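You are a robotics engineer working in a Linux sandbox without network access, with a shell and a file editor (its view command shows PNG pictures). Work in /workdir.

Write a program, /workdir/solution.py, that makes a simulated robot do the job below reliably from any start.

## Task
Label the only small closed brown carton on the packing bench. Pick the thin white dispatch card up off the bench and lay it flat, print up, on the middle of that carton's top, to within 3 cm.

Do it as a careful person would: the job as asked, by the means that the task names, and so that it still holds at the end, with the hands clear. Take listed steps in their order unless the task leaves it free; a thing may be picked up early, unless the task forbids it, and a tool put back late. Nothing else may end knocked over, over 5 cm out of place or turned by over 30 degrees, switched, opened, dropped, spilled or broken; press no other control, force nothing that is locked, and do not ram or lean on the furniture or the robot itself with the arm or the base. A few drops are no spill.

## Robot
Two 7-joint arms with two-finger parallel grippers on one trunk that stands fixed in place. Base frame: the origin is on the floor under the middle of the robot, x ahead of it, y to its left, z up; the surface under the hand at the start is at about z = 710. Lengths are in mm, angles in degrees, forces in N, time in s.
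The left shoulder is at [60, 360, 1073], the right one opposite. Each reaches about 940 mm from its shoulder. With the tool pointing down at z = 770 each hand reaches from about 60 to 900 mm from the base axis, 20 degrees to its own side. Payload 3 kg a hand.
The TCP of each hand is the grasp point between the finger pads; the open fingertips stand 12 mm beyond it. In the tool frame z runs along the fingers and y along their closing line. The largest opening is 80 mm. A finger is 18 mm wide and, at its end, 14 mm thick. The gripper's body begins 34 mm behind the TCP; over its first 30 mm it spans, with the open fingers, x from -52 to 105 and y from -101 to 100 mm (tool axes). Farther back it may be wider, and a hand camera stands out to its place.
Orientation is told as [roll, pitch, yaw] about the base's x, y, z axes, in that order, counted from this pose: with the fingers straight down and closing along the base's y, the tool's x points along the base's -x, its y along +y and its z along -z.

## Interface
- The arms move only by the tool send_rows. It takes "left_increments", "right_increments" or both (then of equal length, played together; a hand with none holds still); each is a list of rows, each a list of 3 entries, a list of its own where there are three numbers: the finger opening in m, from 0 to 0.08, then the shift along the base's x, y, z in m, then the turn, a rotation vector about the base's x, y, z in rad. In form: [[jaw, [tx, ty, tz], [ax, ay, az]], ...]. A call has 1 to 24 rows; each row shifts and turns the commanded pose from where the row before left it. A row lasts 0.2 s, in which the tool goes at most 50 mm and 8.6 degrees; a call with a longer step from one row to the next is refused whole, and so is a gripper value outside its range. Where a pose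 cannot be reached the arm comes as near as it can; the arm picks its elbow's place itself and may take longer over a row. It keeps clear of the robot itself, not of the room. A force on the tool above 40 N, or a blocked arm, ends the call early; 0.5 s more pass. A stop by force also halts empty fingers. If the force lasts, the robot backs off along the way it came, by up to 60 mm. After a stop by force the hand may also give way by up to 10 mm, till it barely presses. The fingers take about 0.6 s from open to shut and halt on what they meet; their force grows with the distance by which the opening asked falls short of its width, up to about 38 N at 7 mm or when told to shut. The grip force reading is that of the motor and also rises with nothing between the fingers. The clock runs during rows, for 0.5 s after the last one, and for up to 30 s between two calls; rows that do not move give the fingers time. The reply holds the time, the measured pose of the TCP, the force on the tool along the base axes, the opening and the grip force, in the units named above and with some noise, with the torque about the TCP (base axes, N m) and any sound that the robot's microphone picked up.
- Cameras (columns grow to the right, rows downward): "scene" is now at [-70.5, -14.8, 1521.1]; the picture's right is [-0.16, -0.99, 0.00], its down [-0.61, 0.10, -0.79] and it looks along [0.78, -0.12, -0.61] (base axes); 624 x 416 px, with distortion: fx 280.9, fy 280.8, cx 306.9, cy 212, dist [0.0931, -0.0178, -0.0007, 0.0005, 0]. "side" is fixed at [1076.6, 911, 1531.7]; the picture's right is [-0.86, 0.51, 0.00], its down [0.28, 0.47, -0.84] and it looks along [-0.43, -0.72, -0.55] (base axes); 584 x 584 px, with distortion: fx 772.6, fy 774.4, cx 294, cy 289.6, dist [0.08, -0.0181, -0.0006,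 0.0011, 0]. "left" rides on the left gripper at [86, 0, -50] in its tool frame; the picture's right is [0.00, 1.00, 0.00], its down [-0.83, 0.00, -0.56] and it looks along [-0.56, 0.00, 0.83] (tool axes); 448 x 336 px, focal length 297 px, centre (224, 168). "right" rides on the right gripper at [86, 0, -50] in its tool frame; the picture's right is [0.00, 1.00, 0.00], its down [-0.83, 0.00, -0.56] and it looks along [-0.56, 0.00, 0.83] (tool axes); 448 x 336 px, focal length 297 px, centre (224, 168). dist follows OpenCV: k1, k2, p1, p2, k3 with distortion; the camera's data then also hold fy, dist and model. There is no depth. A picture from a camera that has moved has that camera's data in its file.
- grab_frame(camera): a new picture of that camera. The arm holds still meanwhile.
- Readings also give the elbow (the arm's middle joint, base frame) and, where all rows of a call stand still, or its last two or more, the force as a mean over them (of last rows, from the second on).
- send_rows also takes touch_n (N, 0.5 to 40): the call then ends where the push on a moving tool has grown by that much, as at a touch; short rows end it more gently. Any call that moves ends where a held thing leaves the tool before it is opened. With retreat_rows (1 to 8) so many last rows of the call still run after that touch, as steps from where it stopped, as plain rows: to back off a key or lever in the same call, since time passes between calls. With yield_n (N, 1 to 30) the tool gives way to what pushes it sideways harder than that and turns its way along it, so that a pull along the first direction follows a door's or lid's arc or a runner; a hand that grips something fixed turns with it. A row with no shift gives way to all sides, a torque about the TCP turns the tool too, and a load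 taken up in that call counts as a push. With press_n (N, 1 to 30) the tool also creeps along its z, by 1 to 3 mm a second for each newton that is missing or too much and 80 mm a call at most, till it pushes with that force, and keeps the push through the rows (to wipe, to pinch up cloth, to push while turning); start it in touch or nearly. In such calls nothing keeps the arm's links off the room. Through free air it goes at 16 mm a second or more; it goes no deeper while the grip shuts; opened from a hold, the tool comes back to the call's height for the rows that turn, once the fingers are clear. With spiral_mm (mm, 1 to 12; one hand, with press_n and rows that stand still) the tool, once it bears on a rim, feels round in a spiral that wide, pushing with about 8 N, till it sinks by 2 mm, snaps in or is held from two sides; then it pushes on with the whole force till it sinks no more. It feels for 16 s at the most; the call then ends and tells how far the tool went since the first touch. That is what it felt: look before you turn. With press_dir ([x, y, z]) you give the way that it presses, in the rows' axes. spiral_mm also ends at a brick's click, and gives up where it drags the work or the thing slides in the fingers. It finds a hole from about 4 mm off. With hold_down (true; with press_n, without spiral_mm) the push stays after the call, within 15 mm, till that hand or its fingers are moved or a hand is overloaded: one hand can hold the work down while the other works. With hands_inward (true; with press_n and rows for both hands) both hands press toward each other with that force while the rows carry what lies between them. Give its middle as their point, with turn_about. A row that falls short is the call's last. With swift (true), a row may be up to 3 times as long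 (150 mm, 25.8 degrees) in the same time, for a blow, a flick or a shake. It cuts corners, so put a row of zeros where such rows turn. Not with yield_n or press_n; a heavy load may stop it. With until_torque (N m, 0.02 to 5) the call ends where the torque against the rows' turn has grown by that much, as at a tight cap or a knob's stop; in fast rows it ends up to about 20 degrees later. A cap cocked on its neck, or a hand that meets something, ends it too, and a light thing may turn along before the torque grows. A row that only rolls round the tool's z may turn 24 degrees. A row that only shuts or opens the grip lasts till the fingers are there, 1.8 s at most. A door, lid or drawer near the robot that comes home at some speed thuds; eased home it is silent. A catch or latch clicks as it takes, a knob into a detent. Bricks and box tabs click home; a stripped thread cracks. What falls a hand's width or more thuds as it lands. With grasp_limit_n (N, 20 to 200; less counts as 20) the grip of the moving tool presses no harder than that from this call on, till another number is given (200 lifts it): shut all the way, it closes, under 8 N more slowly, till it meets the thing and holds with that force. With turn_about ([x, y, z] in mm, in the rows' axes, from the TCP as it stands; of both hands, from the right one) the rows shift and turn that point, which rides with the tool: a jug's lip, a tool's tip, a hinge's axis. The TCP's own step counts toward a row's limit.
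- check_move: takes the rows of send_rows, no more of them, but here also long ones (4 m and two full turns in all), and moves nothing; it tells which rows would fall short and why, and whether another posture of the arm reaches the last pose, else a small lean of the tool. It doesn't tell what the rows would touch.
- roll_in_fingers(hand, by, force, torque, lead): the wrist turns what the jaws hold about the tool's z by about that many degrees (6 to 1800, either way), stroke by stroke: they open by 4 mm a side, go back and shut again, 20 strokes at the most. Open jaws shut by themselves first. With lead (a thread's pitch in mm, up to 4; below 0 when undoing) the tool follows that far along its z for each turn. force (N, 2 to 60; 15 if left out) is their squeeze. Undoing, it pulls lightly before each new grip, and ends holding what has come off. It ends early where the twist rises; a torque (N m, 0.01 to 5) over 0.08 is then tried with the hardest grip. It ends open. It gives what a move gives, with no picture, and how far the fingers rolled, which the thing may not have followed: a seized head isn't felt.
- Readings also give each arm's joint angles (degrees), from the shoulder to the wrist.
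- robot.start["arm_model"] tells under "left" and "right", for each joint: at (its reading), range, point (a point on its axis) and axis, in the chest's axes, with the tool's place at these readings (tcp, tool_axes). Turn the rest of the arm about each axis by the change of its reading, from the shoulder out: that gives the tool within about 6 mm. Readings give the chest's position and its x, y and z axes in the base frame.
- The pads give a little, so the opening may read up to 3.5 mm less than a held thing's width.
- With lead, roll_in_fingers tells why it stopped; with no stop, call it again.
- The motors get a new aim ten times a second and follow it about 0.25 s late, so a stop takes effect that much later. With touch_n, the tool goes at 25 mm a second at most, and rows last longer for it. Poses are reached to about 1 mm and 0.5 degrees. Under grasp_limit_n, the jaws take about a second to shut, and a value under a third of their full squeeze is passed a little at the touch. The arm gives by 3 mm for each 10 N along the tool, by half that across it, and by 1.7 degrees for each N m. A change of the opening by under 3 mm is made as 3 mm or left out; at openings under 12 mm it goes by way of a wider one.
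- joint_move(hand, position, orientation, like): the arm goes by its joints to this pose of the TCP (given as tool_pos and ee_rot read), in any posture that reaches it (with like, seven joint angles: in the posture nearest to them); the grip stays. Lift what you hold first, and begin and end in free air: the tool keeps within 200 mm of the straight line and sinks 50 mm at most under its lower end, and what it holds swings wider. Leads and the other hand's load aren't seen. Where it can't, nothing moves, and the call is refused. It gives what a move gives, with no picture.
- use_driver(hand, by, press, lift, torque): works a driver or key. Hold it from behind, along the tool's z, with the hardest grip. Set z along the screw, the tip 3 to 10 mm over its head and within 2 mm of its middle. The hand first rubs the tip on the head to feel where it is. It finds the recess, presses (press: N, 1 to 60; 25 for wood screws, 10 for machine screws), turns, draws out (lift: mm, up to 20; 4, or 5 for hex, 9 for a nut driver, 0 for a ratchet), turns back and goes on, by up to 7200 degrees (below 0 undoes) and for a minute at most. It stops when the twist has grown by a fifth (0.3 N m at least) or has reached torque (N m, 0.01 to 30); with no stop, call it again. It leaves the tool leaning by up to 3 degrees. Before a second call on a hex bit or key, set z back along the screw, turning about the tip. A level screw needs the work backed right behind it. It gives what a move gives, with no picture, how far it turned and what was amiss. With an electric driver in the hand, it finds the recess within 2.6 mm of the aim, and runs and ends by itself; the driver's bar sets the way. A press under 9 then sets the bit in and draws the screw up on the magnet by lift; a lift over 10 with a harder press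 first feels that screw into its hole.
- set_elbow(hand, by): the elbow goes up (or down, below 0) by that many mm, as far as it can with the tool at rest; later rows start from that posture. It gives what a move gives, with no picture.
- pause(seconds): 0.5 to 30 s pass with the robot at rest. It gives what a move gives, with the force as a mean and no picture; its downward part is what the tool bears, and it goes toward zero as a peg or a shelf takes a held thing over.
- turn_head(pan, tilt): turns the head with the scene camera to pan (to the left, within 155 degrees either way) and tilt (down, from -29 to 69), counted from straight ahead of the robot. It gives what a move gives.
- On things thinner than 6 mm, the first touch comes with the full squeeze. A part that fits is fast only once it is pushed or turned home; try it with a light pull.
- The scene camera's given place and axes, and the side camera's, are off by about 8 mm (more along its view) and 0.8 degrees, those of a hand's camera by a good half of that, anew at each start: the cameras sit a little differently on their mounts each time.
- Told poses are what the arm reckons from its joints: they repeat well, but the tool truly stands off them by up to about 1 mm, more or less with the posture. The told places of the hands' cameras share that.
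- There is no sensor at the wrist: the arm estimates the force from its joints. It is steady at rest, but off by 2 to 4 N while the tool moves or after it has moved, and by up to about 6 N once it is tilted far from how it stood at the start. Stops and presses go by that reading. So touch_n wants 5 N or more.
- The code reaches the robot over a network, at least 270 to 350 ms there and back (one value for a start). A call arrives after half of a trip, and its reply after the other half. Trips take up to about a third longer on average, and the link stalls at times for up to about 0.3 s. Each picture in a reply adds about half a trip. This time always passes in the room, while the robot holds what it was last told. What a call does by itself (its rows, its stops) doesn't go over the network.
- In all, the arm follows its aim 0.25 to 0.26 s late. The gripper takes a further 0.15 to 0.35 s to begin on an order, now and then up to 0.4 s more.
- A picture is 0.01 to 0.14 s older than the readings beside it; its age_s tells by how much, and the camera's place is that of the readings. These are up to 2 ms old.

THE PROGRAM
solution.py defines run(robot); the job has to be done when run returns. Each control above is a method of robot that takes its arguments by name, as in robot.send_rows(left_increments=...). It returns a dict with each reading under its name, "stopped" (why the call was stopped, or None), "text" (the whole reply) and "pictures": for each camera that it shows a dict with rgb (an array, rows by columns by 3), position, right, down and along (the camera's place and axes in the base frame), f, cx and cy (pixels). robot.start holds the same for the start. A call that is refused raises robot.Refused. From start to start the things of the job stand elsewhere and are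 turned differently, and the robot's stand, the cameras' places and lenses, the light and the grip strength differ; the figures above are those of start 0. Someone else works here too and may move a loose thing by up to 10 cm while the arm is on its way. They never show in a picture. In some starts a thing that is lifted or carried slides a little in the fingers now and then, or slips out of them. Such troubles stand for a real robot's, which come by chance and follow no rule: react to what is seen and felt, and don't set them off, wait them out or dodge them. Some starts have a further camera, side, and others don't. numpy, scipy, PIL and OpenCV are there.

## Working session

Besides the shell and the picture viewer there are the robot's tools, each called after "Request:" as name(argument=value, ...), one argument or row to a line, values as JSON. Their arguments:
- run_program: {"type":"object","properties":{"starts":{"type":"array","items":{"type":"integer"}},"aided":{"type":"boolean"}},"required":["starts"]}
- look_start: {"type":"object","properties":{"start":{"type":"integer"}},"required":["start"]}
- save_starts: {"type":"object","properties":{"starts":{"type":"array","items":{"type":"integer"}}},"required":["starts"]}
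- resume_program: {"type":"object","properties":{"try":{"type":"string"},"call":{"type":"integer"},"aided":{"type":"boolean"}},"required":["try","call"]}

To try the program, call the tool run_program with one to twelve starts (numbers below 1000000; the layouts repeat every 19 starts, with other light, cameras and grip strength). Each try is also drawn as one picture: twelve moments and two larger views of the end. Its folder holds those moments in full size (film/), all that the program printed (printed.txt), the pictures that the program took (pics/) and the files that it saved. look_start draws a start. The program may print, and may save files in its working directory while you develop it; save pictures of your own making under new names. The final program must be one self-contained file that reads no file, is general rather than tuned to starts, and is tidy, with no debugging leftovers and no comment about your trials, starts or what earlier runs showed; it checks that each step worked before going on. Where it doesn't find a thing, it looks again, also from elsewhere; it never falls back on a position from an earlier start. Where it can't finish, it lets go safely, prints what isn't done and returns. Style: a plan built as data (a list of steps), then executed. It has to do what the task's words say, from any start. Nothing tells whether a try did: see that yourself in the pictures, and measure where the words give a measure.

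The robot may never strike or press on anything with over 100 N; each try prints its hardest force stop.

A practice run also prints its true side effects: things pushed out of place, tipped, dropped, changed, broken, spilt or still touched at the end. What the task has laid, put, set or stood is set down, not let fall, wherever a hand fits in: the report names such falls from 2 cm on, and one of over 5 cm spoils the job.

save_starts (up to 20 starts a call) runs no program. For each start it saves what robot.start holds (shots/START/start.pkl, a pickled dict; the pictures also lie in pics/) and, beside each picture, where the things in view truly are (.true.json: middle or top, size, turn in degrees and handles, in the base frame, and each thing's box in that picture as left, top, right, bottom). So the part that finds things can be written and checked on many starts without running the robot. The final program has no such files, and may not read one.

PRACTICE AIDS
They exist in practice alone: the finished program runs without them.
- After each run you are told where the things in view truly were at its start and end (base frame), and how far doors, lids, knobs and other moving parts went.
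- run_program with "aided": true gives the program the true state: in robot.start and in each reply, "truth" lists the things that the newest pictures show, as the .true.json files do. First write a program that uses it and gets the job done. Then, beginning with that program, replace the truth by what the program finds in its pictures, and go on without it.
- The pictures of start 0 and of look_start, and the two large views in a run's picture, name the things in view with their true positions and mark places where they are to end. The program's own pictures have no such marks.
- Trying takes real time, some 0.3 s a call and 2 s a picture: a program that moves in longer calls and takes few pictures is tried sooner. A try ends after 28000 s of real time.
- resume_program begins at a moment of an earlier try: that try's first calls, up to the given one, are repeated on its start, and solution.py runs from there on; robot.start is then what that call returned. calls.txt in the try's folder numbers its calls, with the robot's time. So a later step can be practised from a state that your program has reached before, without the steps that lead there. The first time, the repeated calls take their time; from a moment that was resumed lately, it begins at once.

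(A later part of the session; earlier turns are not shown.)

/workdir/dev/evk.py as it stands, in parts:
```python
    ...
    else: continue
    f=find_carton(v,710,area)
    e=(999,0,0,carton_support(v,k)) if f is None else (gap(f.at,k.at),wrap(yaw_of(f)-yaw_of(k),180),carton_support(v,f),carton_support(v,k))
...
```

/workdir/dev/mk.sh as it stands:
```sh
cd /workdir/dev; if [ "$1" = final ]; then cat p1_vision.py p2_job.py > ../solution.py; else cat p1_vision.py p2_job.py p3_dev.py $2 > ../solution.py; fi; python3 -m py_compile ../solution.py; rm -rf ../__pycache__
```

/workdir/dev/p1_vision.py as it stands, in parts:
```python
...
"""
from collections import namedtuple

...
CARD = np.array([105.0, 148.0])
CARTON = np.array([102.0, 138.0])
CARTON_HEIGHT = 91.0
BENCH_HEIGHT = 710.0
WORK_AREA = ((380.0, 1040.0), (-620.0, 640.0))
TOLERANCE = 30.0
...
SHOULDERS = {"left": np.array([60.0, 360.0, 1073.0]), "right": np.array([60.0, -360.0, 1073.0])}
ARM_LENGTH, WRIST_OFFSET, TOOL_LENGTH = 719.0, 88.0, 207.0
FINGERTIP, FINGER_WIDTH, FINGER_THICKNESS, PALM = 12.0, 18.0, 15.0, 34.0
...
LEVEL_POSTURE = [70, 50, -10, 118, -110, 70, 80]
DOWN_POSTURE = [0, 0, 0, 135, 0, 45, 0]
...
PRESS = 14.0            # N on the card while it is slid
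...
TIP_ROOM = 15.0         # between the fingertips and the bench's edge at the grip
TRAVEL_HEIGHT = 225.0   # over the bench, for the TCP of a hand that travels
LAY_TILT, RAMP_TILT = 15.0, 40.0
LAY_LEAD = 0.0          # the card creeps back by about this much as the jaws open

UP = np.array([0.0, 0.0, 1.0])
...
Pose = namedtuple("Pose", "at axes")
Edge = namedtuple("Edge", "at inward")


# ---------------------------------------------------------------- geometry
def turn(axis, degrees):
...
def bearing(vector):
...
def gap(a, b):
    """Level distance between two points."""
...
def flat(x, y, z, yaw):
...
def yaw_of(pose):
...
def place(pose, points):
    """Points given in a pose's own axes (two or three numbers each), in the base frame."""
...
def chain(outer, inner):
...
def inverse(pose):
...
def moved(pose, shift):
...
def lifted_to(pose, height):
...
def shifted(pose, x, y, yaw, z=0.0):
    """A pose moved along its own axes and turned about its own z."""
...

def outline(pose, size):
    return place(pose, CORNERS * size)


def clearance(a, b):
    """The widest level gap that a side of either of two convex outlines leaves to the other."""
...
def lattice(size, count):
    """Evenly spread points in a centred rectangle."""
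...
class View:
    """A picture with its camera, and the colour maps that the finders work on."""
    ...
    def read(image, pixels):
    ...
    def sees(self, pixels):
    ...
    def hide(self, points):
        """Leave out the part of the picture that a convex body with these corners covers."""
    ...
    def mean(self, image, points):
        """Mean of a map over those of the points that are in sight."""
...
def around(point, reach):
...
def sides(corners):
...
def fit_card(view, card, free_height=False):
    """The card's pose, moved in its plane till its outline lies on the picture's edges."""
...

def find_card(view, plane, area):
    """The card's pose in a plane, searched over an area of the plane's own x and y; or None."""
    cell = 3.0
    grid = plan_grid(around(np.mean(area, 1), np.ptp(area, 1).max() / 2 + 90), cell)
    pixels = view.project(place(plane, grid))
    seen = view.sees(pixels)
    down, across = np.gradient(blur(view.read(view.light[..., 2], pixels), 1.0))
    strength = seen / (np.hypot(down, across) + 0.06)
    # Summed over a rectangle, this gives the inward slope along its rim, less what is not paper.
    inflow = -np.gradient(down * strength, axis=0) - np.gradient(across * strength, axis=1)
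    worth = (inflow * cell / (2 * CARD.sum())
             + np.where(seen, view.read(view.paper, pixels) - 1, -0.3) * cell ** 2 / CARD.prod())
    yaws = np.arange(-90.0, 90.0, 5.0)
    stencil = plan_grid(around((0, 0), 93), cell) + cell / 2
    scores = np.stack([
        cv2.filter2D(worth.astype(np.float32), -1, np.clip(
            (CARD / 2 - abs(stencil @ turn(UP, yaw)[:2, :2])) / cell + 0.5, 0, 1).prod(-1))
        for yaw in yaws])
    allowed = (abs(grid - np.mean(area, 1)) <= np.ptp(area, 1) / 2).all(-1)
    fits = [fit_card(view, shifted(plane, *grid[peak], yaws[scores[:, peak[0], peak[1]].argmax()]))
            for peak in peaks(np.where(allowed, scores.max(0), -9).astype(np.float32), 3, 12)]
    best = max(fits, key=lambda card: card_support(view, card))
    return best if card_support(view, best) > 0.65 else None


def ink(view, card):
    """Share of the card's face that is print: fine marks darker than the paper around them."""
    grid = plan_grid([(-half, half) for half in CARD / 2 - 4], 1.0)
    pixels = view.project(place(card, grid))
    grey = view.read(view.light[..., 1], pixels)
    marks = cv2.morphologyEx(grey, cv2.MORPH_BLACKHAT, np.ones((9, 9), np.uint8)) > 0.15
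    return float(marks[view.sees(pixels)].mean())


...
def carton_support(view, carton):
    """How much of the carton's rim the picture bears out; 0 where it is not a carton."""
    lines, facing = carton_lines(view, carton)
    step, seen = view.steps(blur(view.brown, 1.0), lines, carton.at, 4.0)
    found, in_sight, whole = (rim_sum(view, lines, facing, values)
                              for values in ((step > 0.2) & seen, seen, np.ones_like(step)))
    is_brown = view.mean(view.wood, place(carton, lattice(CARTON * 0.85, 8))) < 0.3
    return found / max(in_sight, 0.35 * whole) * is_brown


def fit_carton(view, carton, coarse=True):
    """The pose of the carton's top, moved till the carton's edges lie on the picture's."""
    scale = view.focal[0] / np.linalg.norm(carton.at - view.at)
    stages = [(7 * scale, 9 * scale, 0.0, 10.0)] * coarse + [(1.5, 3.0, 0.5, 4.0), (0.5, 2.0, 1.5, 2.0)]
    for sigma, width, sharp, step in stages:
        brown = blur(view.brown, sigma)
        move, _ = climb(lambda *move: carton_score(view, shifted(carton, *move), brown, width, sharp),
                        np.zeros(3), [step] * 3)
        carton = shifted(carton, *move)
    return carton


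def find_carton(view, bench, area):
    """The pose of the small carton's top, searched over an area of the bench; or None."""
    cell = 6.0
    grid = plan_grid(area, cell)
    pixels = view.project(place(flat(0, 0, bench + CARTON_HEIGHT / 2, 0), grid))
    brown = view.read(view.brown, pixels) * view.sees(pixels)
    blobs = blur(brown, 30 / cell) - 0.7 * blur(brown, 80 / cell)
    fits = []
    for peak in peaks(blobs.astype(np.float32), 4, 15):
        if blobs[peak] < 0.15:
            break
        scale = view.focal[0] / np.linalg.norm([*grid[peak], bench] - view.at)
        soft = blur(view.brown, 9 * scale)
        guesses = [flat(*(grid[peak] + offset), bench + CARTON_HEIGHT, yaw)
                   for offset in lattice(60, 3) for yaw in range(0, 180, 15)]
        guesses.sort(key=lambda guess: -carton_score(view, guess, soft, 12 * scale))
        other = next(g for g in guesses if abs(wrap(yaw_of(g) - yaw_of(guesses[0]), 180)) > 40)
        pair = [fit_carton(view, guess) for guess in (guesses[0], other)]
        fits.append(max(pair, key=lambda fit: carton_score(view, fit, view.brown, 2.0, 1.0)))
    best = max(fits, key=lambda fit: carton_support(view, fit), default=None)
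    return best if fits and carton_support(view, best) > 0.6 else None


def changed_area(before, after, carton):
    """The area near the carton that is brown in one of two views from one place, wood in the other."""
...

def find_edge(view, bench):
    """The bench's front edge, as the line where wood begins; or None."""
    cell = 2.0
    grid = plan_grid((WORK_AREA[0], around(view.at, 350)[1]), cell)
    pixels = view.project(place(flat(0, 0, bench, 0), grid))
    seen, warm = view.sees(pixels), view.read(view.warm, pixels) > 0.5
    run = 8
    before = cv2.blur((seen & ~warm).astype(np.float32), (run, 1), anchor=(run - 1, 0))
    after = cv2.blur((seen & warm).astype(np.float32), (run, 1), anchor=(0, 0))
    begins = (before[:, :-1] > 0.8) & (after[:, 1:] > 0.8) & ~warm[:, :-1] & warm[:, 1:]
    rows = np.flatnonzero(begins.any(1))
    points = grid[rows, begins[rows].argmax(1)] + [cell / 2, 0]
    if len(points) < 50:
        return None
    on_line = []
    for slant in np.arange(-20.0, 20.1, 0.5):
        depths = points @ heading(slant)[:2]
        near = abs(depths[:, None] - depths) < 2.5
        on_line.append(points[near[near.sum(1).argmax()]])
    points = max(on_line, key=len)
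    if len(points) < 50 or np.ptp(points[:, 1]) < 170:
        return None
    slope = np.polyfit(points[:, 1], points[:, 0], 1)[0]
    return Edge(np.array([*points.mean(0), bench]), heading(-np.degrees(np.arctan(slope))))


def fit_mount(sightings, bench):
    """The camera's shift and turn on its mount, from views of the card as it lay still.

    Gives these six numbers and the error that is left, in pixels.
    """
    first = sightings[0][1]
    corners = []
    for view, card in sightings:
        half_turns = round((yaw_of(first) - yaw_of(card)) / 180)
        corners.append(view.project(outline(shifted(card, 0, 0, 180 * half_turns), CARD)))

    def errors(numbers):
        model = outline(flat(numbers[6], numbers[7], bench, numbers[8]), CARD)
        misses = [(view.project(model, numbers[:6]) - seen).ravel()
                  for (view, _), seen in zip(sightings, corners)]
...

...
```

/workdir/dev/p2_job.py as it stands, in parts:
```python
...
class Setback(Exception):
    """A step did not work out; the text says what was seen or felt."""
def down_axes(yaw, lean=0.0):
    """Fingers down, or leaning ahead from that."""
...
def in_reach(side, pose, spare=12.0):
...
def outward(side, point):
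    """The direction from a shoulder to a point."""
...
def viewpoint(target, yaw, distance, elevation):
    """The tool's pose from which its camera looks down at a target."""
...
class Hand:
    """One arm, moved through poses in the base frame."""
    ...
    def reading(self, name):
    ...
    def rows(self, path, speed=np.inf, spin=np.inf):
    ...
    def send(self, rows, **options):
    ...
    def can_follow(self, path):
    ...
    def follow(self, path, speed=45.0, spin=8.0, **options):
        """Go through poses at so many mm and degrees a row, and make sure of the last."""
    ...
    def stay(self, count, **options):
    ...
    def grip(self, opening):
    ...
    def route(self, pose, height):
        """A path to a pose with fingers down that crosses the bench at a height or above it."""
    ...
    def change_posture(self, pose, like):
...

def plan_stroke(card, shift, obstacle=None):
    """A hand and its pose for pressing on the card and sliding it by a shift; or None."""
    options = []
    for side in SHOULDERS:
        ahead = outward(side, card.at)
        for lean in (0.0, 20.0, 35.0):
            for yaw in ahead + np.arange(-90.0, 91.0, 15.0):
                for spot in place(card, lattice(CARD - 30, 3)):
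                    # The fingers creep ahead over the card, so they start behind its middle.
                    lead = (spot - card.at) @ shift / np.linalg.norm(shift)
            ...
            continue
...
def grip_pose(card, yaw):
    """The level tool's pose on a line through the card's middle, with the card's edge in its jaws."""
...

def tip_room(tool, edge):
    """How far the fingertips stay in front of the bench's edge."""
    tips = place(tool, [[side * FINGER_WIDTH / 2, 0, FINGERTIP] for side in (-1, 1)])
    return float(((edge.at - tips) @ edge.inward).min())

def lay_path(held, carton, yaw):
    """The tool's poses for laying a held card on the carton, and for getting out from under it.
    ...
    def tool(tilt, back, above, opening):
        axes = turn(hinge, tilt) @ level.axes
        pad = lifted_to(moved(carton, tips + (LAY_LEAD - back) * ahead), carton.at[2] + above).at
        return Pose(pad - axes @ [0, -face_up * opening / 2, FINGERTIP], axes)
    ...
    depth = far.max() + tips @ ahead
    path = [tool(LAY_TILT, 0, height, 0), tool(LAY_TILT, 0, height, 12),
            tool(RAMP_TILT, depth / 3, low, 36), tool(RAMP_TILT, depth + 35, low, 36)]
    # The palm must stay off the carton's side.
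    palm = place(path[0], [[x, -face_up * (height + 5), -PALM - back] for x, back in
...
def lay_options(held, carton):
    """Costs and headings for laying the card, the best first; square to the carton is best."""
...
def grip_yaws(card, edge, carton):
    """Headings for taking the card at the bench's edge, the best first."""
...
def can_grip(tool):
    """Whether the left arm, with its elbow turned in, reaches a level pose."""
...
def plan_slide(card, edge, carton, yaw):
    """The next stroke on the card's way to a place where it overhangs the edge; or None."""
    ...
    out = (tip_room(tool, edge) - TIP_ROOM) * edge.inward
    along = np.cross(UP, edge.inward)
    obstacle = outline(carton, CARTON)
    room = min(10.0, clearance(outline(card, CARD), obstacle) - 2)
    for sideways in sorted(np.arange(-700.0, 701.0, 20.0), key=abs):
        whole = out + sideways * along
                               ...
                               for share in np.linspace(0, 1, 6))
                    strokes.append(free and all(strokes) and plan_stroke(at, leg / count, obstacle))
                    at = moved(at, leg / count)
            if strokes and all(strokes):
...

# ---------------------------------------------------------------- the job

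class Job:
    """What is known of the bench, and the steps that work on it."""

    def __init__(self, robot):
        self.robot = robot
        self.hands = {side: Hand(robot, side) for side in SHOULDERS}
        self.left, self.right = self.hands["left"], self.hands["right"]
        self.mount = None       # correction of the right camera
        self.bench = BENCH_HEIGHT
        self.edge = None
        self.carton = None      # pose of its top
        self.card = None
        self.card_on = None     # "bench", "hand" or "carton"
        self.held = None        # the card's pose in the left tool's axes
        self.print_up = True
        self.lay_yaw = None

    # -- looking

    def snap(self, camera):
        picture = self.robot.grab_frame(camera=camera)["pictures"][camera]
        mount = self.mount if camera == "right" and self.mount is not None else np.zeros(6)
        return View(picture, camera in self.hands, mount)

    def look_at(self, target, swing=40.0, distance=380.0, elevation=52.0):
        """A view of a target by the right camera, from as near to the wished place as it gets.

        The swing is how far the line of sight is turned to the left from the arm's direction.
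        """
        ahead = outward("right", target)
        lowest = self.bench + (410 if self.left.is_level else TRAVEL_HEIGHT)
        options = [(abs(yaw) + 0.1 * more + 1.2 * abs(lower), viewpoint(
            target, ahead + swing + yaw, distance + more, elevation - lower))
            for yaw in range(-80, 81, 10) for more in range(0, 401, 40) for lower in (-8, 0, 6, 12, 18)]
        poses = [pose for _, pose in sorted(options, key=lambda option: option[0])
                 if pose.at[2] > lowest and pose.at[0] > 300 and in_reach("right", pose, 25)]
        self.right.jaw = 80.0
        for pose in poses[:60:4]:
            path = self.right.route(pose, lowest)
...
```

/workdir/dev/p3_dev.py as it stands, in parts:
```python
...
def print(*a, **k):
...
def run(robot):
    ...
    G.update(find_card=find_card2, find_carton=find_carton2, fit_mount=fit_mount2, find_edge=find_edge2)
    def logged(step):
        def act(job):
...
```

```bash
cd /workdir/dev; cp p2_job.py p2_old.py; python3 - <<'EOF'
p=open('p2_job.py').read()
a=p.index('# ---------------------------------------------------------------- the job')
head=p[:a]
head=head.replace('''def plan_stroke(card, shift, obstacle=None):
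    """A hand and its pose for pressing on the card and sliding it by a shift; or None."""
    options = []
''','''def plan_stroke(card, shift, is_borne, obstacle=None):
    """A hand and its pose for pressing on the card and sliding it by a shift; or None.

    The fingers press only where is_borne says that something lies under the card.
    """
    spots = [spot for spot in place(card, lattice(CARD - 30, 3)) if is_borne(spot) and is_borne(spot + shift)]
    options = []
''')
head=head.replace("for spot in place(card, lattice(CARD - 30, 3)):\n                    # The","for spot in spots:\n                    # The")
head=head.replace("""    path = [tool(LAY_TILT, 0, height, 0), tool(LAY_TILT, 0, height, 12),
            tool(RAMP_TILT, depth / 3, low, 36), tool(RAMP_TILT, depth + 35, low, 36)]
""","""    path = [tool(LAY_TILT, 0, height, 0), tool(LAY_TILT, 0, height, 12), tool(RAMP_TILT, depth / 3, low, 36),
            tool(RAMP_TILT, depth + 8, low, 36), tool(RAMP_TILT + 10, depth + 35, low, 36)]
""")
head=head.replace("tips + (LAY_LEAD - back) * ahead","tips - back * ahead")
head=head.replace("""    along = np.cross(UP, edge.inward)
    obstacle""","""    along = np.cross(UP, edge.inward)
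    if inside(edge, card.at + out) < BALANCE:
        return None
    obstacle""")
head=head.replace("strokes.append(free and all(strokes) and plan_stroke(at, leg / count, obstacle))","""strokes.append(free and all(strokes) and plan_stroke(
                        at, leg / count, lambda spot: inside(edge, spot) > FINGER_WIDTH / 2, obstacle))""")
head=head.replace("return float(((edge.at - tips) @ edge.inward).min())","return float(-inside(edge, tips).max())")
head=head.replace('''def tip_room(tool, edge):''','''def inside(edge, points):
    """How far points lie over the bench, counted from its front edge."""
    return (points - edge.at) @ edge.inward


def tip_room(tool, edge):''')
job='''# ---------------------------------------------------------------- the job

class Job:
    """What is known of the bench, and the steps that work on it."""

    def __init__(self, robot):
        self.robot = robot
        self.hands = {side: Hand(robot, side) for side in SHOULDERS}
        self.left, self.right = self.hands["left"], self.hands["right"]
        self.mount = None       # correction of the right camera
        self.edge = None
        self.carton = None      # pose of its top
        self.card = None        # pose in which it was last seen
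        self.card_on = None     # "bench", "hand" or "carton"
        self.print_up = True
        self.taken_at = None    # the left tool's pose when it took the card
        self.held = None        # the card's pose in the left tool's axes, z out of the print
        self.lay_yaw = None     # the left hand's heading for laying the card
        self.lookout = None     # the right tool's pose for watching that, and its view of the bare carton

    @property
    def offset(self):
        return gap(self.card.at, self.carton.at)

    # -- looking

    def snap(self, camera):
        picture = self.robot.grab_frame(camera=camera)["pictures"][camera]
        mount = self.mount if camera == "right" and self.mount is not None else np.zeros(6)
        return View(picture, camera in self.hands, mount)

    def look_at(self, target, swing=40.0, distance=380.0, elevation=52.0):
        """A view of a target by the right camera, from as near to the wished place as it gets.

        The swing is how far the line of sight is turned to the left from the arm's direction.
        """
        ahead = outward("right", target)
        lowest = OVER_LEFT_HAND if self.left.is_level else TRAVEL_HEIGHT
        options = [(abs(yaw) + 0.1 * more + 1.2 * abs(lower), viewpoint(
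            target, ahead + swing + yaw, distance + more, elevation - lower))
            for yaw in range(-80, 81, 10) for more in range(0, 401, 40) for lower in (-8, 0, 6, 12, 18)]
        poses = [pose for _, pose in sorted(options, key=lambda option: option[0])
                 if pose.at[2] > lowest and pose.at[0] > 300 and in_reach("right", pose, 25)]
        self.right.jaw = 80.0
        for pose in poses[:60:4]:
            path = self.right.route(pose, lowest)
            if self.right.can_follow(path):
                self.right.follow(path)
                return self.snap("right")
        raise Setback("the right hand found no place to look from")

    def look_past_left_hand(self, target, yaw, extra=0.0):
        """A view of a target from the side of the level left hand, whose heading is given."""
        return self.look_at(target, yaw + 80 - extra - outward("right", target), 420.0, 50.0)

    def overviews(self):
        """Views of the whole bench, from one place after another."""
        for pan, tilt in ((0, 42), (15, 50)):
            self.robot.turn_head(pan=pan, tilt=tilt)
            yield self.snap("scene")
        for x, y, swing in ((700, -250, 0), (720, 50, 20), (720, 320, 0), (800, 100, 60)):
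            yield self.look_at(place(BENCH, [x, y]), swing, 560.0)
        yield self.snap("left")

    def track(self, name, finder, known):
        """Find a thing in a close view: where it was last seen, else wherever overviews show it."""
        guesses = (finder(view, WORK_AREA) for view in self.overviews())
        for guess in filter(None, itertools.chain([known], guesses)):
            for swing in (40, -10):
                view = self.look_at(guess.at, swing)
                found = finder(view, around(guess.at, 130))
                if found is not None and gap(found.at, guess.at) > 50:
                    view = self.look_at(found.at, swing)
                    found = finder(view, around(found.at, 40))
                if found is not None:
                    return found, view
        raise Setback(f"the {name} was not found")

    def see_carton(self):
        self.carton, _ = self.track("small carton", find_carton, self.carton)

    def see_card_on_bench(self):
        known = self.card and place_of(self.card)
        self.card, view = self.track("card", find_card, known)
        self.card_on, self.print_up = "bench", shows_print(view, self.card)

    def card_is_in_hand(self, view):
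        """Whether a view shows the card in the left hand; notes how it sits there."""
        plane = chain(self.left.pose, self.held)
        card = find_card(view, around((0, 0), 45), plane)
        if card is not None:
            half_turns = round(yaw_of(chain(inverse(plane), card)) / 180)
            self.card = shifted(card, 0, 0, 180 * half_turns)
            self.held = chain(inverse(self.left.pose), self.card)
        return card is not None

    def card_is_still_held(self):
        target, yaw = chain(self.left.pose, self.held).at, bearing(self.left.pose.axes[:, 2])
        return any(self.card_is_in_hand(self.look_past_left_hand(target, yaw, extra)) for extra in (0, 25, -25))

    def card_is_on_carton(self):
        """Whether the card is seen lying flat on the carton, and the carton where it was."""
        pose, bare = self.lookout
        self.right.jaw = 80.0
        self.right.follow(self.right.route(pose, TRAVEL_HEIGHT))
        view = self.snap("right")
        card = find_card(view, around(self.carton.at, 75), lifted_to(BENCH, self.carton.at[2]))
        if card is None:
            return False
        self.card, self.card_on, self.print_up = card, "carton", shows_print(view, card)
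        view.hide(outline(card, CARD + 8))
        if changed_area(bare, view, self.carton) > CHANGE:
            raise Setback("the carton has moved under the card")
        return True

    def card_is_under(self, hand):
        """Whether a hand that hovers just over the card sees no wood where the card should lie."""
        view = self.snap(hand.side)
        view.hide(place(hand.pose, [[x, y, z] for z, wide in ((FINGERTIP + 2, 30), (-PALM, 48))
                                    for x in (-13, 13) for y in (-wide, wide)]))
        return view.mean(view.warm, place(self.card, lattice(CARD - 14, 16))) < 0.1

    def hide_left_hand(self, view):
        """Leave the left hand and the card that it holds out of a view."""
        tool = self.left.pose
        view.hide(outline(chain(tool, self.held), CARD + 8))
        for wide, high, ends in ((12, 28, (FINGERTIP, -PALM)), (45, 104, (-PALM, -TOOL_LENGTH))):
            view.hide(place(tool, [[x, y, z] for x in (-wide, wide) for y in (-high, high) for z in ends]))

    # -- moving

    def park(self, hand):
        """Put a hand aside, fingers down."""
        sideways = np.sign(SHOULDERS[hand.side][1])
        rest = Pose(place(BENCH, [420, 520 * sideways, 320]), down_axes(0))
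        if hand.is_level:
            self.park(self.right)
            hand.follow([lifted_to(hand.pose, max(hand.pose.at[2], TRAVEL_HEIGHT + 40))], speed=25)
            hand.change_posture(rest, DOWN_POSTURE)
        elif np.linalg.norm(hand.pose.at - rest.at) > 10:
            routes = [hand.route(rest, max(hand.pose.at[2], TRAVEL_HEIGHT) + more) for more in (0, 80, 160)]
            hand.follow(next(filter(hand.can_follow, routes), routes[0]))

    def hold_ready(self):
        """Bring the left hand back over the place where it took the card."""
        ready = lifted_to(moved(self.taken_at, 30 * self.edge.inward), TRAVEL_HEIGHT)
        self.left.follow([lifted_to(self.left.pose, TRAVEL_HEIGHT), ready], speed=20, spin=4)

    def slide(self, stroke):
        """Press the fingertips on the card and draw it along, unless it has been moved meanwhile."""
        hand = self.hands[stroke.side]
        if hand is self.left:
            self.park(self.right)
        hand.jaw = 24.0
        path = hand.route(moved(stroke.start, 110 * UP), TRAVEL_HEIGHT)
        if not in_reach(hand.side, path[-2]):
            del path[-2]
        hand.follow(path)
        hand.follow([moved(stroke.start, 15 * UP)], speed=25)
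        press = dict(press_n=PRESS, press_dir=[0, 0, -1])
        try:
            if not self.card_is_under(hand):
                return
            hand.follow([moved(stroke.start, 2 * UP)], speed=4)
            for _ in range(3):
                hand.stay(5, **press)
                if hand.reading("contact_force")[2] > PRESS / 2:
                    break
            else:
                raise Setback("the fingertips felt no card under them")
            hand.send(hand.rows([moved(hand.pose, stroke.shift)], speed=4), **press)
            self.card = moved(self.card, stroke.shift)
        finally:
            hand.send(hand.rows([moved(hand.pose, 20 * UP)], speed=7))
            hand.follow([moved(hand.pose, 100 * UP)])
            if hand is self.left:
                self.park(hand)

    def back_off_edge(self):
        """Draw the open left hand away from the bench's edge."""
        self.left.grip(50.0)
        self.left.follow([approach_pose(self.taken_at)], speed=5, spin=3)

    # -- the steps

    def clear_view(self):
        for hand in self.hands.values():
            hand.jaw = 80.0
            self.park(hand)

    def gauge_camera(self):
        """Correct the right camera's place and aim by views of the card from several sides."""
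        self.see_card_on_bench()
        sightings = []
        for wish in ((85, 340, 56), (15, 520, 44), (-50, 300, 58)):
            view = self.look_at(self.card.at, *wish)
            card = find_card(view, around(self.card.at, 40))
            if card is None:
                raise Setback("the card is not where it was just seen")
            sightings.append((view, fit_card(view, card, free_height=True)))
        mount, error = fit_mount(sightings)
        if error > 1.0 or np.linalg.norm(mount[:3]) > 20 or np.linalg.norm(mount[3:]) > 2.5:
            raise Setback("the views of the card do not agree")
        self.mount = mount

    def measure_edge(self):
        """Find the bench's front edge, at last from above it, where its front face is hidden."""
        for rough in filter(None, map(find_edge, self.overviews())):
            for y in (-150, -50):
                target = place(BENCH, [rough.at[0] + 45, y])
                view = self.look_at(target, 90 - outward("right", target), 400.0)
                edge = find_edge(view)
                if edge is not None and inside(edge, view.at) > -15:
                    self.edge = edge
                    return
                rough = edge or rough
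        raise Setback("the bench's front edge was not found")

    def take_stock(self):
        """Find the carton, and the card: in the hand, on the carton or on the bench."""
        if self.card_on == "hand":
            self.hold_ready()
            if self.card_is_still_held():
                return
        self.card_on = None
        self.park(self.left)
        if self.lookout is None or not self.card_is_on_carton():
            self.see_carton()
            self.see_card_on_bench()

    def ready_yaws(self):
        """The headings with which the left hand can take the card where it lies, the best first."""
        if clearance(outline(self.card, CARD), outline(self.carton, CARTON)) < 40:
            return []
        tools = {yaw: grip_pose(self.card, yaw) for yaw in grip_yaws(self.card, self.edge, self.carton)}
        return [yaw for yaw, tool in tools.items() if can_grip(tool) and tip_room(tool, self.edge) > TIP_ROOM - 6]

    def slide_to_edge(self):
        """Slide the card, stroke by stroke, till the left hand can take its overhanging edge."""
        for _ in range(12):
            ready = self.ready_yaws()
            for yaw in grip_yaws(self.card, self.edge, self.carton):
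                if yaw in ready:
                    return
                stroke = plan_slide(self.card, self.edge, self.carton, yaw)
                if stroke is not None:
                    break
            else:
                break
            self.slide(stroke)
            self.see_card_on_bench()
        if not self.ready_yaws():
            raise Setback("the card could not be brought to the bench's edge")

    def take_card(self):
        """Come in level under and over the overhanging edge, shut the jaws and lift."""
        yaws = self.ready_yaws()
        self.look_past_left_hand(self.card.at, yaws[0])
        self.left.grip(50.0)
        self.left.change_posture(moved(approach_pose(grip_pose(self.card, yaws[0])), 255 * UP), LEVEL_POSTURE)
        for yaw in yaws:
            tool = moved(grip_pose(self.card, yaw), UP)
            before = approach_pose(tool)
            if self.left.can_follow([moved(before, 200 * UP), before, tool]):
                break
        else:
            raise Setback("the left hand cannot reach the card's edge")
        self.left.follow([moved(before, 200 * UP), moved(before, 50 * UP)], speed=35)
        self.left.follow([before], speed=12)
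        card = find_card(self.snap("right"), around(self.card.at, 40))
        if card is None or gap(card.at, self.card.at) > 6:
            raise Setback("the card has moved from the bench's edge")
        self.taken_at = tool
        try:
            self.left.follow([tool], speed=5, spin=3, touch_n=12)
            self.left.follow([tool])
        except Setback:
            self.back_off_edge()
            raise
        self.left.grip(0.0)
        face = Pose(0.5 * UP, turn([0, 1, 0], 0 if self.print_up else 180))
        self.card_on, self.held = "hand", chain(inverse(self.left.pose), chain(self.card, face))
        inward = 30 * self.edge.inward
        self.left.follow([moved(tool, 35 * UP), moved(tool, 45 * UP + inward), moved(tool, 115 * UP + inward)], speed=12)
        self.hold_ready()
        if not self.card_is_still_held():
            raise Setback("the card did not come up with the hand")

    def turn_card_over(self):
        """Roll the hand by half a turn about its fingers."""
        paths = [[shifted(self.left.pose, 0, 0, way * roll) for roll in (60, 120, 180)] for way in (-1, 1)]
        path = next(filter(self.left.can_follow, paths), None)
        if path is None:
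            raise Setback("the left hand cannot roll that far")
        self.left.follow(path, spin=6)
        self.taken_at, self.print_up = shifted(self.taken_at, 0, 0, 180), True
        if not self.card_is_still_held():
            raise Setback("the card is not seen in the hand")

    def carry_card(self):
        """Make sure of the carton's place and bring the card over it."""
        for second_look in (False, True):
            for _, self.lay_yaw in lay_options(self.held, self.carton)[:30:2]:
                path = lay_path(self.held, self.carton, self.lay_yaw)[0]
                above = lifted_to(path[0], TRAVEL_HEIGHT)
                if self.left.can_follow([above] + path):
                    break
            else:
                raise Setback("the left hand cannot reach the carton's top")
            view = self.look_past_left_hand(self.carton.at + 30 * UP, self.lay_yaw)
            self.hide_left_hand(view)
            fit = fit_carton(view, self.carton)
            if second_look or gap(fit.at, self.carton.at) < 8 and carton_support(view, fit) > 0.6:
                break
            self.see_carton()
        self.lookout = (self.right.pose, view)
        self.left.follow([above], speed=20, spin=4)
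        self.watch_card_over_carton()

    def watch_card_over_carton(self):
        view = self.snap("right")
        if not self.card_is_in_hand(view):
            raise Setback("the card is not seen in the hand")
        self.hide_left_hand(view)
        if changed_area(self.lookout[1], view, self.carton) > CHANGE:
            raise Setback("the carton has moved")

    def lay_card(self):
        """Lower the card to the carton, open the jaws and get out from under its near edge."""
        def aim():
            return lay_path(self.held, self.carton, self.lay_yaw)[0]

        for _ in range(3):
            near = moved(aim()[0], 12 * UP)
            self.left.follow([lifted_to(near, max(self.left.pose.at[2], near.at[2])), near], speed=12)
            self.watch_card_over_carton()
            if gap(aim()[0].at, near.at) < 5:
                break
        down, opened, ramp, *away = aim()
        self.left.follow([down], speed=3, touch_n=8)
        self.card_on = None
        for share in np.linspace(0, 1, 5):
            self.left.jaw = 12 + 24 * share
            self.left.follow([between(opened, ramp, share)], speed=2.5, spin=2)
        self.left.follow(away, speed=4, spin=2)
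        self.park(self.left)
        if not self.card_is_on_carton():
            raise Setback("the card is not seen lying on the carton")

    def centre_card(self):
        """Slide a card that has landed well off the middle towards it."""
        def is_borne(spot):
            return (abs(place(inverse(self.carton), spot)[:2]) < CARTON / 2 - FINGER_WIDTH).all()

        stroke = plan_stroke(self.card, self.carton.at - self.card.at, is_borne)
        if stroke is not None:
            self.slide(stroke)
            if not self.card_is_on_carton():
                raise Setback("the card is not seen lying on the carton")

    def check_result(self):
        if not self.print_up:
            raise Setback("the card lies print down")
        if self.offset > TOLERANCE - 3:
            raise Setback(f"the card lies {self.offset:.0f} mm from the middle")

    def let_go(self):
        """Lay a card that is still held back where it was taken, and put both hands aside."""
        if self.card_on == "hand":
            self.hold_ready()
            self.left.follow([lifted_to(self.taken_at, TRAVEL_HEIGHT), moved(self.taken_at, 15 * UP)], speed=15)
            self.left.follow([moved(self.taken_at, UP)], speed=4)
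            self.card_on = "bench"
            self.back_off_edge()
        self.park(self.left)
        self.park(self.right)


Step = namedtuple("Step", "aim action needed")

PLAN = [
    Step("clear the view", Job.clear_view, lambda job: job.mount is None),
    Step("gauge the camera", Job.gauge_camera, lambda job: job.mount is None),
    Step("find the bench's front edge", Job.measure_edge, lambda job: job.edge is None),
    Step("find the carton and the card", Job.take_stock, lambda job: True),
    Step("slide the card over the bench's edge", Job.slide_to_edge, lambda job: job.card_on == "bench"),
    Step("take the card by its faces", Job.take_card, lambda job: job.card_on == "bench"),
    Step("turn the card print up", Job.turn_card_over, lambda job: job.card_on == "hand" and not job.print_up),
    Step("carry the card to the carton", Job.carry_card, lambda job: job.card_on == "hand"),
    Step("lay the card down", Job.lay_card, lambda job: job.card_on == "hand"),
    Step("centre the card", Job.centre_card, lambda job: job.offset > WELL_CENTRED),
    Step("check the result", Job.check_result, lambda job: True),
]


def attempt(job, plan):
    """Do the steps that are needed, in order. Gives those that are left after a setback."""
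    for number, step in enumerate(plan):
        try:
            if step.needed(job):
                step.action(job)
        except (Setback, job.robot.Refused) as trouble:
            print(f"Could not {step.aim}: {trouble}.")
            return plan[number:]
    return []


def run(robot):
    job = Job(robot)
    for _ in range(ATTEMPTS):
        left_over = attempt(job, PLAN)
        if not left_over:
            print(f"Done: the card lies print up on the carton, {job.offset:.0f} mm from its middle.")
            break
    else:
        print("Not done: " + "; ".join(step.aim for step in left_over) + ".")
    attempt(job, [Step("let go and put the hands aside", Job.let_go, lambda job: True)])
'''
head=head.replace('''def inside(edge, points):''','''def approach_pose(tool):
    """The pose from which a level tool comes in; pitched down, its wrist clears the robot's stand."""
    ahead = tool.axes[:, 2]
    return Pose(tool.at - 42 * ahead + 5 * UP, turn(np.cross(UP, ahead), 22) @ tool.axes)


def inside(edge, points):''')
job=job.replace("""        known = self.card and place_of(self.card)
""","""        known = self.card and lifted_to(self.card, BENCH_HEIGHT)
""")
open('p2_job.py','w').write(head+job)

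v=open('p1_vision.py').read()
v=v.replace("from collections import namedtuple","import itertools\nfrom collections import namedtuple")
v=v.replace("""TRAVEL_HEIGHT = 225.0   # over the bench, for the TCP of a hand that travels
LAY_TILT, RAMP_TILT = 15.0, 40.0
LAY_LEAD = 0.0          # the card creeps back by about this much as the jaws open
""","""BALANCE = 15.0          # the least by which the card's middle stays over the bench
LAY_TILT = 15.0         # of the card as it meets the carton; the level hand then clears the bench
RAMP_TILT = 40.0        # of the lower finger, steep enough not to drag the card's edge along
WELL_CENTRED = 22.0     # a card that lands farther from the middle is slid towards it
CHANGE = 300.0          # square mm by which two views differ at least when the carton has moved
TRAVEL_HEIGHT = BENCH_HEIGHT + 225.0
OVER_LEFT_HAND = BENCH_HEIGHT + 410.0
ATTEMPTS = 6
""")
v=v.replace('''Edge = namedtuple("Edge", "at inward")
''','''Edge = namedtuple("Edge", "at inward")
BENCH = Pose(BENCH_HEIGHT * UP, np.eye(3))
''')
v=v.replace('''def outline(pose, size):''','''def between(a, b, share):
    twist = Rotation.from_matrix(b.axes @ a.axes.T).as_rotvec()
    return Pose(a.at + share * (b.at - a.at), Rotation.from_rotvec(share * twist).as_matrix() @ a.axes)


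def outline(pose, size):''')
v=v.replace("def find_card(view, plane, area):","def find_card(view, area, plane=BENCH):")
v=v.replace("""    return float(marks[view.sees(pixels)].mean())
""","""    seen = view.sees(pixels)
    return float((marks & seen).sum() / max(seen.sum(), 1))


def shows_print(view, card):
    return ink(view, card) > 0.012
""")
v=v.replace("def find_carton(view, bench, area):","def find_carton(view, area):").replace("def find_edge(view, bench):","def find_edge(view):").replace("def fit_mount(sightings, bench):","def fit_mount(sightings):")
v=v.replace("place(flat(0, 0, bench + CARTON_HEIGHT / 2, 0), grid)","place(moved(BENCH, CARTON_HEIGHT / 2 * UP), grid)")
v=v.replace("np.linalg.norm([*grid[peak], bench] - view.at)","np.linalg.norm(place(BENCH, grid[peak]) - view.at)")
v=v.replace("bench + CARTON_HEIGHT, yaw)","BENCH_HEIGHT + CARTON_HEIGHT, yaw)")
v=v.replace("place(flat(0, 0, bench, 0), grid)","place(BENCH, grid)")
v=v.replace("Edge(np.array([*points.mean(0), bench]),","Edge(place(BENCH, points.mean(0)),")
v=v.replace("flat(numbers[6], numbers[7], bench, numbers[8])","flat(numbers[6], numbers[7], BENCH_HEIGHT, numbers[8])")
v=v.replace("return found / max(in_sight, 0.35 * whole) * is_brown","return found / max(in_sight, 0.85 * whole) * is_brown")
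v=v.replace('''def fit_carton(view, carton, coarse=True):''','''def fit_carton(view, carton):''')
v=v.replace("stages = [(7 * scale, 9 * scale, 0.0, 10.0)] * coarse + [(1.5, 3.0, 0.5, 4.0), (0.5, 2.0, 1.5, 2.0)]","stages = [(7 * scale, 9 * scale, 0.0, 10.0), (1.5, 3.0, 0.5, 4.0), (0.5, 2.0, 1.5, 2.0)]")
open('p1_vision.py','w').write(v)

d=open('p3_dev.py').read()
d=d.replace("""    def logged(step):""","""    ca = changed_area
    def changed_area2(*a):
        r = ca(*a); print('   change', r); return r
    G.update(changed_area=changed_area2)
    cu = Job.card_is_under
    def cu2(job, h):
        r = cu(job, h); print('   under', h.side, r); return r
    Job.card_is_under = cu2
    def logged(step):""")
open('p3_dev.py','w').write(d)
for f in ('evk.py',):
    e=open(f).read().replace("find_carton(v,710,area)","find_carton(v,area)"); open(f,'w').write(e)
EOF
grep -n "bench\b" p1_vision.py | grep -v '"""\|#' ; sh mk.sh dev; python3 -m pyflakes ../solution.py 2>&1 | head; grep -h "ink" ../runs/02[01]*/log.txt | awk '{print $NF}' | sort -n | awk '$1>0' | head -20 | tr '\n' ' '
```

```text
3:The card is too thin to pinch off the bench, so one hand slides it part way over the
4:bench's front edge. The left hand, held level, takes it by its faces and lays it down.
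337:    A glossy side may mirror the bench; then the brown ends at its top edge, not at its foot.
python3.13: No module named pyflakes
0.001 0.001 0.002 0.009 0.010 0.012 0.014 0.015 0.018 0.018 0.019 0.020 0.020 0.023 0.024 0.025 0.025 0.026 0.026 0.026 
```

```bash
cd /workdir/dev; cat > x_var.py <<'EOF'

_run2 = run
VARIANTS = {(750, 36): 'flip', (802, 150): 'offset', (786, 55): 'drop', (757, 217): 'giveup', (692, 92): 'left', (646, 277): 'offset2', (685, 76): 'drop2'}
def run(robot):
    r = robot.grab_frame(camera='scene'); T = {t['name']: t for t in r['truth'] + robot.start['truth']}
    k = T['small carton']['centre']; var = min(VARIANTS, key=lambda p: gap(p, k)); var = VARIANTS[var]
    print('! variant', var); G = globals(); once = []
    def swap(aim, f):
        PLAN[:] = [s._replace(action=(lambda job, a=s.action: f(job, a))) if s.aim.startswith(aim) else s for s in PLAN]
    if var == 'flip':
        def f(job, a): job.print_up = False; a(job)
        swap('take', f); G['ATTEMPTS'] = 1
    if var.startswith('offset'):
        lp = lay_path; d = np.array([-18, 22, 0.]) if var == 'offset' else np.array([24, -16, 0.])
        G['lay_path'] = lambda h, c, y: lp(h, moved(c, d), y)
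    if var.startswith('drop'):
        def f(job, a):
            if not once:
                once.append(1)
                if var == 'drop2': job.left.follow([moved(job.left.pose, np.array([60, 130, 0.]))], speed=20)
                job.left.grip(8.0); job.left.stay(5); job.left.grip(0.0)
            a(job)
        swap('carry', f)
    if var == 'giveup':
        def f(job, a): raise Setback('test')
        swap('lay', f); G['ATTEMPTS'] = 2
    if var == 'left':
        ir = in_reach; ps = plan_stroke
        def ps2(*a):
            G['in_reach'] = lambda side, *b: side == 'left' and ir(side, *b)
            r = ps(*a); G['in_reach'] = ir
            return r or ps(*a)
        G['plan_stroke'] = ps2
    _run2(robot)
EOF
sh mk.sh dev x_var.py
```

```text
(no output)
```

Request:
run_program(
  starts=[2,4,6,7,16,0,1],
  aided=true,
)

```text
start 2: the program ran to its end; ended at 176 s after 104 calls; force stops 0; side effects: dispatch card tipped; picture: runs/022_start2/film.png
truly, at the start (base frame, mm): dispatch card middle [724.0, -344.0, 710.0], turned -90.0 degrees; small carton middle [750.0, 36.0, 755.0], turned -11.0 degrees; packing carton front flap middle [970.0, 315.0, 870.0], turned to 6.0 degrees (shut -90.0, open 60.0)
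truly, at the end (base frame, mm): dispatch card middle [747.0, 35.0, 801.0], turned 80.0 degrees; small carton middle [750.0, 36.0, 755.0], turned -11.0 degrees
truly, parts that move: packing carton front flap turns from -90 (shut) to 60 (open) degrees: 6 at the start, 6 to 6 on the way, 6 at the end; packing carton right flap turns from -90 (shut) to 60 (open) degrees: 5 at the start, 5 to 5 on the way, 5 at the end
! variant flip
Could not check the result: the card lies print down.
Not done: check the result.

start 4: the program ran to its end; ended at 128 s after 83 calls; force stops 0; side effects: none; picture: runs/022_start4/film.png
truly, at the start (base frame, mm): dispatch card middle [582.0, 82.0, 710.0], turned -90.0 degrees; small carton middle [802.0, 150.0, 755.0], turned -26.0 degrees; packing carton front flap middle [870.0, 415.0, 870.0], turned to 6.0 degrees (shut -90.0, open 60.0); packing carton right flap middle [930.0, 330.0, 866.0], turned to 5.0 degrees (shut -90.0, open 60.0)
truly, at the end (base frame, mm): dispatch card middle [794.0, 160.0, 801.0], turned -108.0 degrees; small carton middle [802.0, 150.0, 755.0], turned -26.0 degrees
truly, parts that move: packing carton front flap turns from -90 (shut) to 60 (open) degrees: 6 at the start, 6 to 6 on the way, 6 at the end; packing carton right flap turns from -90 (shut) to 60 (open) degrees: 5 at the start, 5 to 5 on the way, 5 at the end; packing carton back flap turns from -90 (shut) to 60 (open) degrees: 4 at the start, 4 to 4 on the way, 4 at the end; packing carton left flap turns from -90 (shut) to 60 (open) degrees: 7 at the start, 7 to 7 on the way, 7 at the end
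! variant offset
Done: the card lies print up on the carton, 15 mm from its middle.

start 6: the program ran to its end; ended at 274 s after 162 calls; force stops 0; side effects: none; picture: runs/022_start6/film.png
truly, at the start (base frame, mm): dispatch card middle [763.0, -286.0, 710.0], turned -90.0 degrees; small carton middle [786.0, 55.0, 755.0], turned -159.0 degrees
truly, at the end (base frame, mm): dispatch card middle [768.0, 50.0, 801.0], turned 110.0 degrees; small carton middle [786.0, 55.0, 755.0], turned -159.0 degrees
truly, parts that move: sheet end turns from -120 (shut) to 120 (open) degrees: 0 at the start, 0 to 0 on the way, 0 at the end; packing carton right flap turns from -90 (shut) to 60 (open) degrees: 5 at the start, 5 to 5 on the way, 5 at the end; packing carton front flap turns from -90 (shut) to 60 (open) degrees: 6 at the start, 6 to 6 on the way, 6 at the end
! variant drop
Could not carry the card to the carton: the card is not seen in the hand.
Done: the card lies print up on the carton, 17 mm from its middle.

start 7: the program ran to its end; ended at 212 s after 119 calls; force stops 0; side effects: none; picture: runs/022_start7/film.png
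truly, at the start (base frame, mm): dispatch card middle [743.0, -4.0, 710.0], turned -90.0 degrees; small carton middle [757.0, 217.0, 755.0], turned -148.0 degrees; packing carton front flap middle [870.0, 365.0, 870.0], turned to 6.0 degrees (shut -90.0, open 60.0)
truly, at the end (base frame, mm): dispatch card middle [528.0, -24.0, 710.0], turned -92.0 degrees; small carton middle [757.0, 217.0, 755.0], turned -148.0 degrees
truly, parts that move: packing carton front flap turns from -90 (shut) to 60 (open) degrees: 6 at the start, 6 to 6 on the way, 6 at the end; packing carton right flap turns from -90 (shut) to 60 (open) degrees: 5 at the start, 5 to 5 on the way, 5 at the end; packing carton back flap turns from -90 (shut) to 60 (open) degrees: 4 at the start, 4 to 4 on the way, 4 at the end; sheet end turns from -120 (shut) to 120 (open) degrees: 0 at the start, 0 to 0 on the way, 0 at the end; packing carton left flap turns from -90 (shut) to 60 (open) degrees: 7 at the start, 7 to 7 on the way, 7 at the end
! variant giveup
Could not lay the card down: test.
Could not lay the card down: test.
Not done: lay the card down; centre the card; check the result.

start 16: the program ran to its end; ended at 202 s after 114 calls; force stops 0; side effects: none; picture: runs/022_start16/film.png
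truly, at the start (base frame, mm): dispatch card middle [600.0, -303.0, 710.0], turned -90.0 degrees; small carton middle [692.0, 92.0, 755.0], turned -30.0 degrees; packing carton front flap middle [920.0, 365.0, 870.0], turned to 6.0 degrees (shut -90.0, open 60.0)
truly, at the end (base frame, mm): dispatch card middle [697.0, 90.0, 801.0], turned -118.0 degrees; small carton middle [692.0, 92.0, 755.0], turned -30.0 degrees
truly, parts that move: packing carton front flap turns from -90 (shut) to 60 (open) degrees: 6 at the start, 6 to 6 on the way, 6 at the end; packing carton right flap turns from -90 (shut) to 60 (open) degrees: 5 at the start, 5 to 5 on the way, 5 at the end
! variant left
Done: the card lies print up on the carton, 4 mm from its middle.

start 0: the program ran to its end; ended at 230 s after 129 calls; force stops 0; side effects: none; picture: runs/022_start0/film.png
truly, at the start (base frame, mm): dispatch card middle [700.0, -362.0, 710.0], turned -90.0 degrees; small carton middle [646.0, 277.0, 755.0], turned -119.0 degrees
truly, at the end (base frame, mm): dispatch card middle [648.0, 275.0, 801.0], turned -28.0 degrees; small carton middle [646.0, 277.0, 755.0], turned -119.0 degrees
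truly, parts that move: packing carton front flap turns from -90 (shut) to 60 (open) degrees: 6 at the start, 6 to 6 on the way, 6 at the end; packing carton right flap turns from -90 (shut) to 60 (open) degrees: 5 at the start, 5 to 5 on the way, 5 at the end; packing carton left flap turns from -90 (shut) to 60 (open) degrees: 7 at the start, 7 to 7 on the way, 7 at the end; packing carton back flap turns from -90 (shut) to 60 (open) degrees: 4 at the start, 4 to 4 on the way, 4 at the end
! variant offset2
Could not carry the card to the carton: the card is not seen in the hand.
Could not carry the card to the carton: the card is not seen in the hand.
Done: the card lies print up on the carton, 2 mm from its middle.

start 1: the program ran to its end; ended at 307 s after 177 calls; force stops 0; side effects: none; picture: runs/022_start1/film.png
truly, at the start (base frame, mm): dispatch card middle [732.0, -295.0, 710.0], turned -90.0 degrees; small carton middle [685.0, 76.0, 755.0], turned -52.0 degrees
truly, at the end (base frame, mm): dispatch card middle [684.0, 76.0, 801.0], turned 130.0 degrees; small carton middle [685.0, 76.0, 755.0], turned -52.0 degrees
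truly, parts that move: sheet end turns from -120 (shut) to 120 (open) degrees: 0 at the start, 0 to 0 on the way, 0 at the end; packing carton right flap turns from -90 (shut) to 60 (open) degrees: 5 at the start, 5 to 5 on the way, 5 at the end; packing carton front flap turns from -90 (shut) to 60 (open) degrees: 6 at the start, 6 to 6 on the way, 6 at the end
! variant drop2
Could not carry the card to the carton: the card is not seen in the hand.
Done: the card lies print up on the carton, 1 mm from its middle.
```

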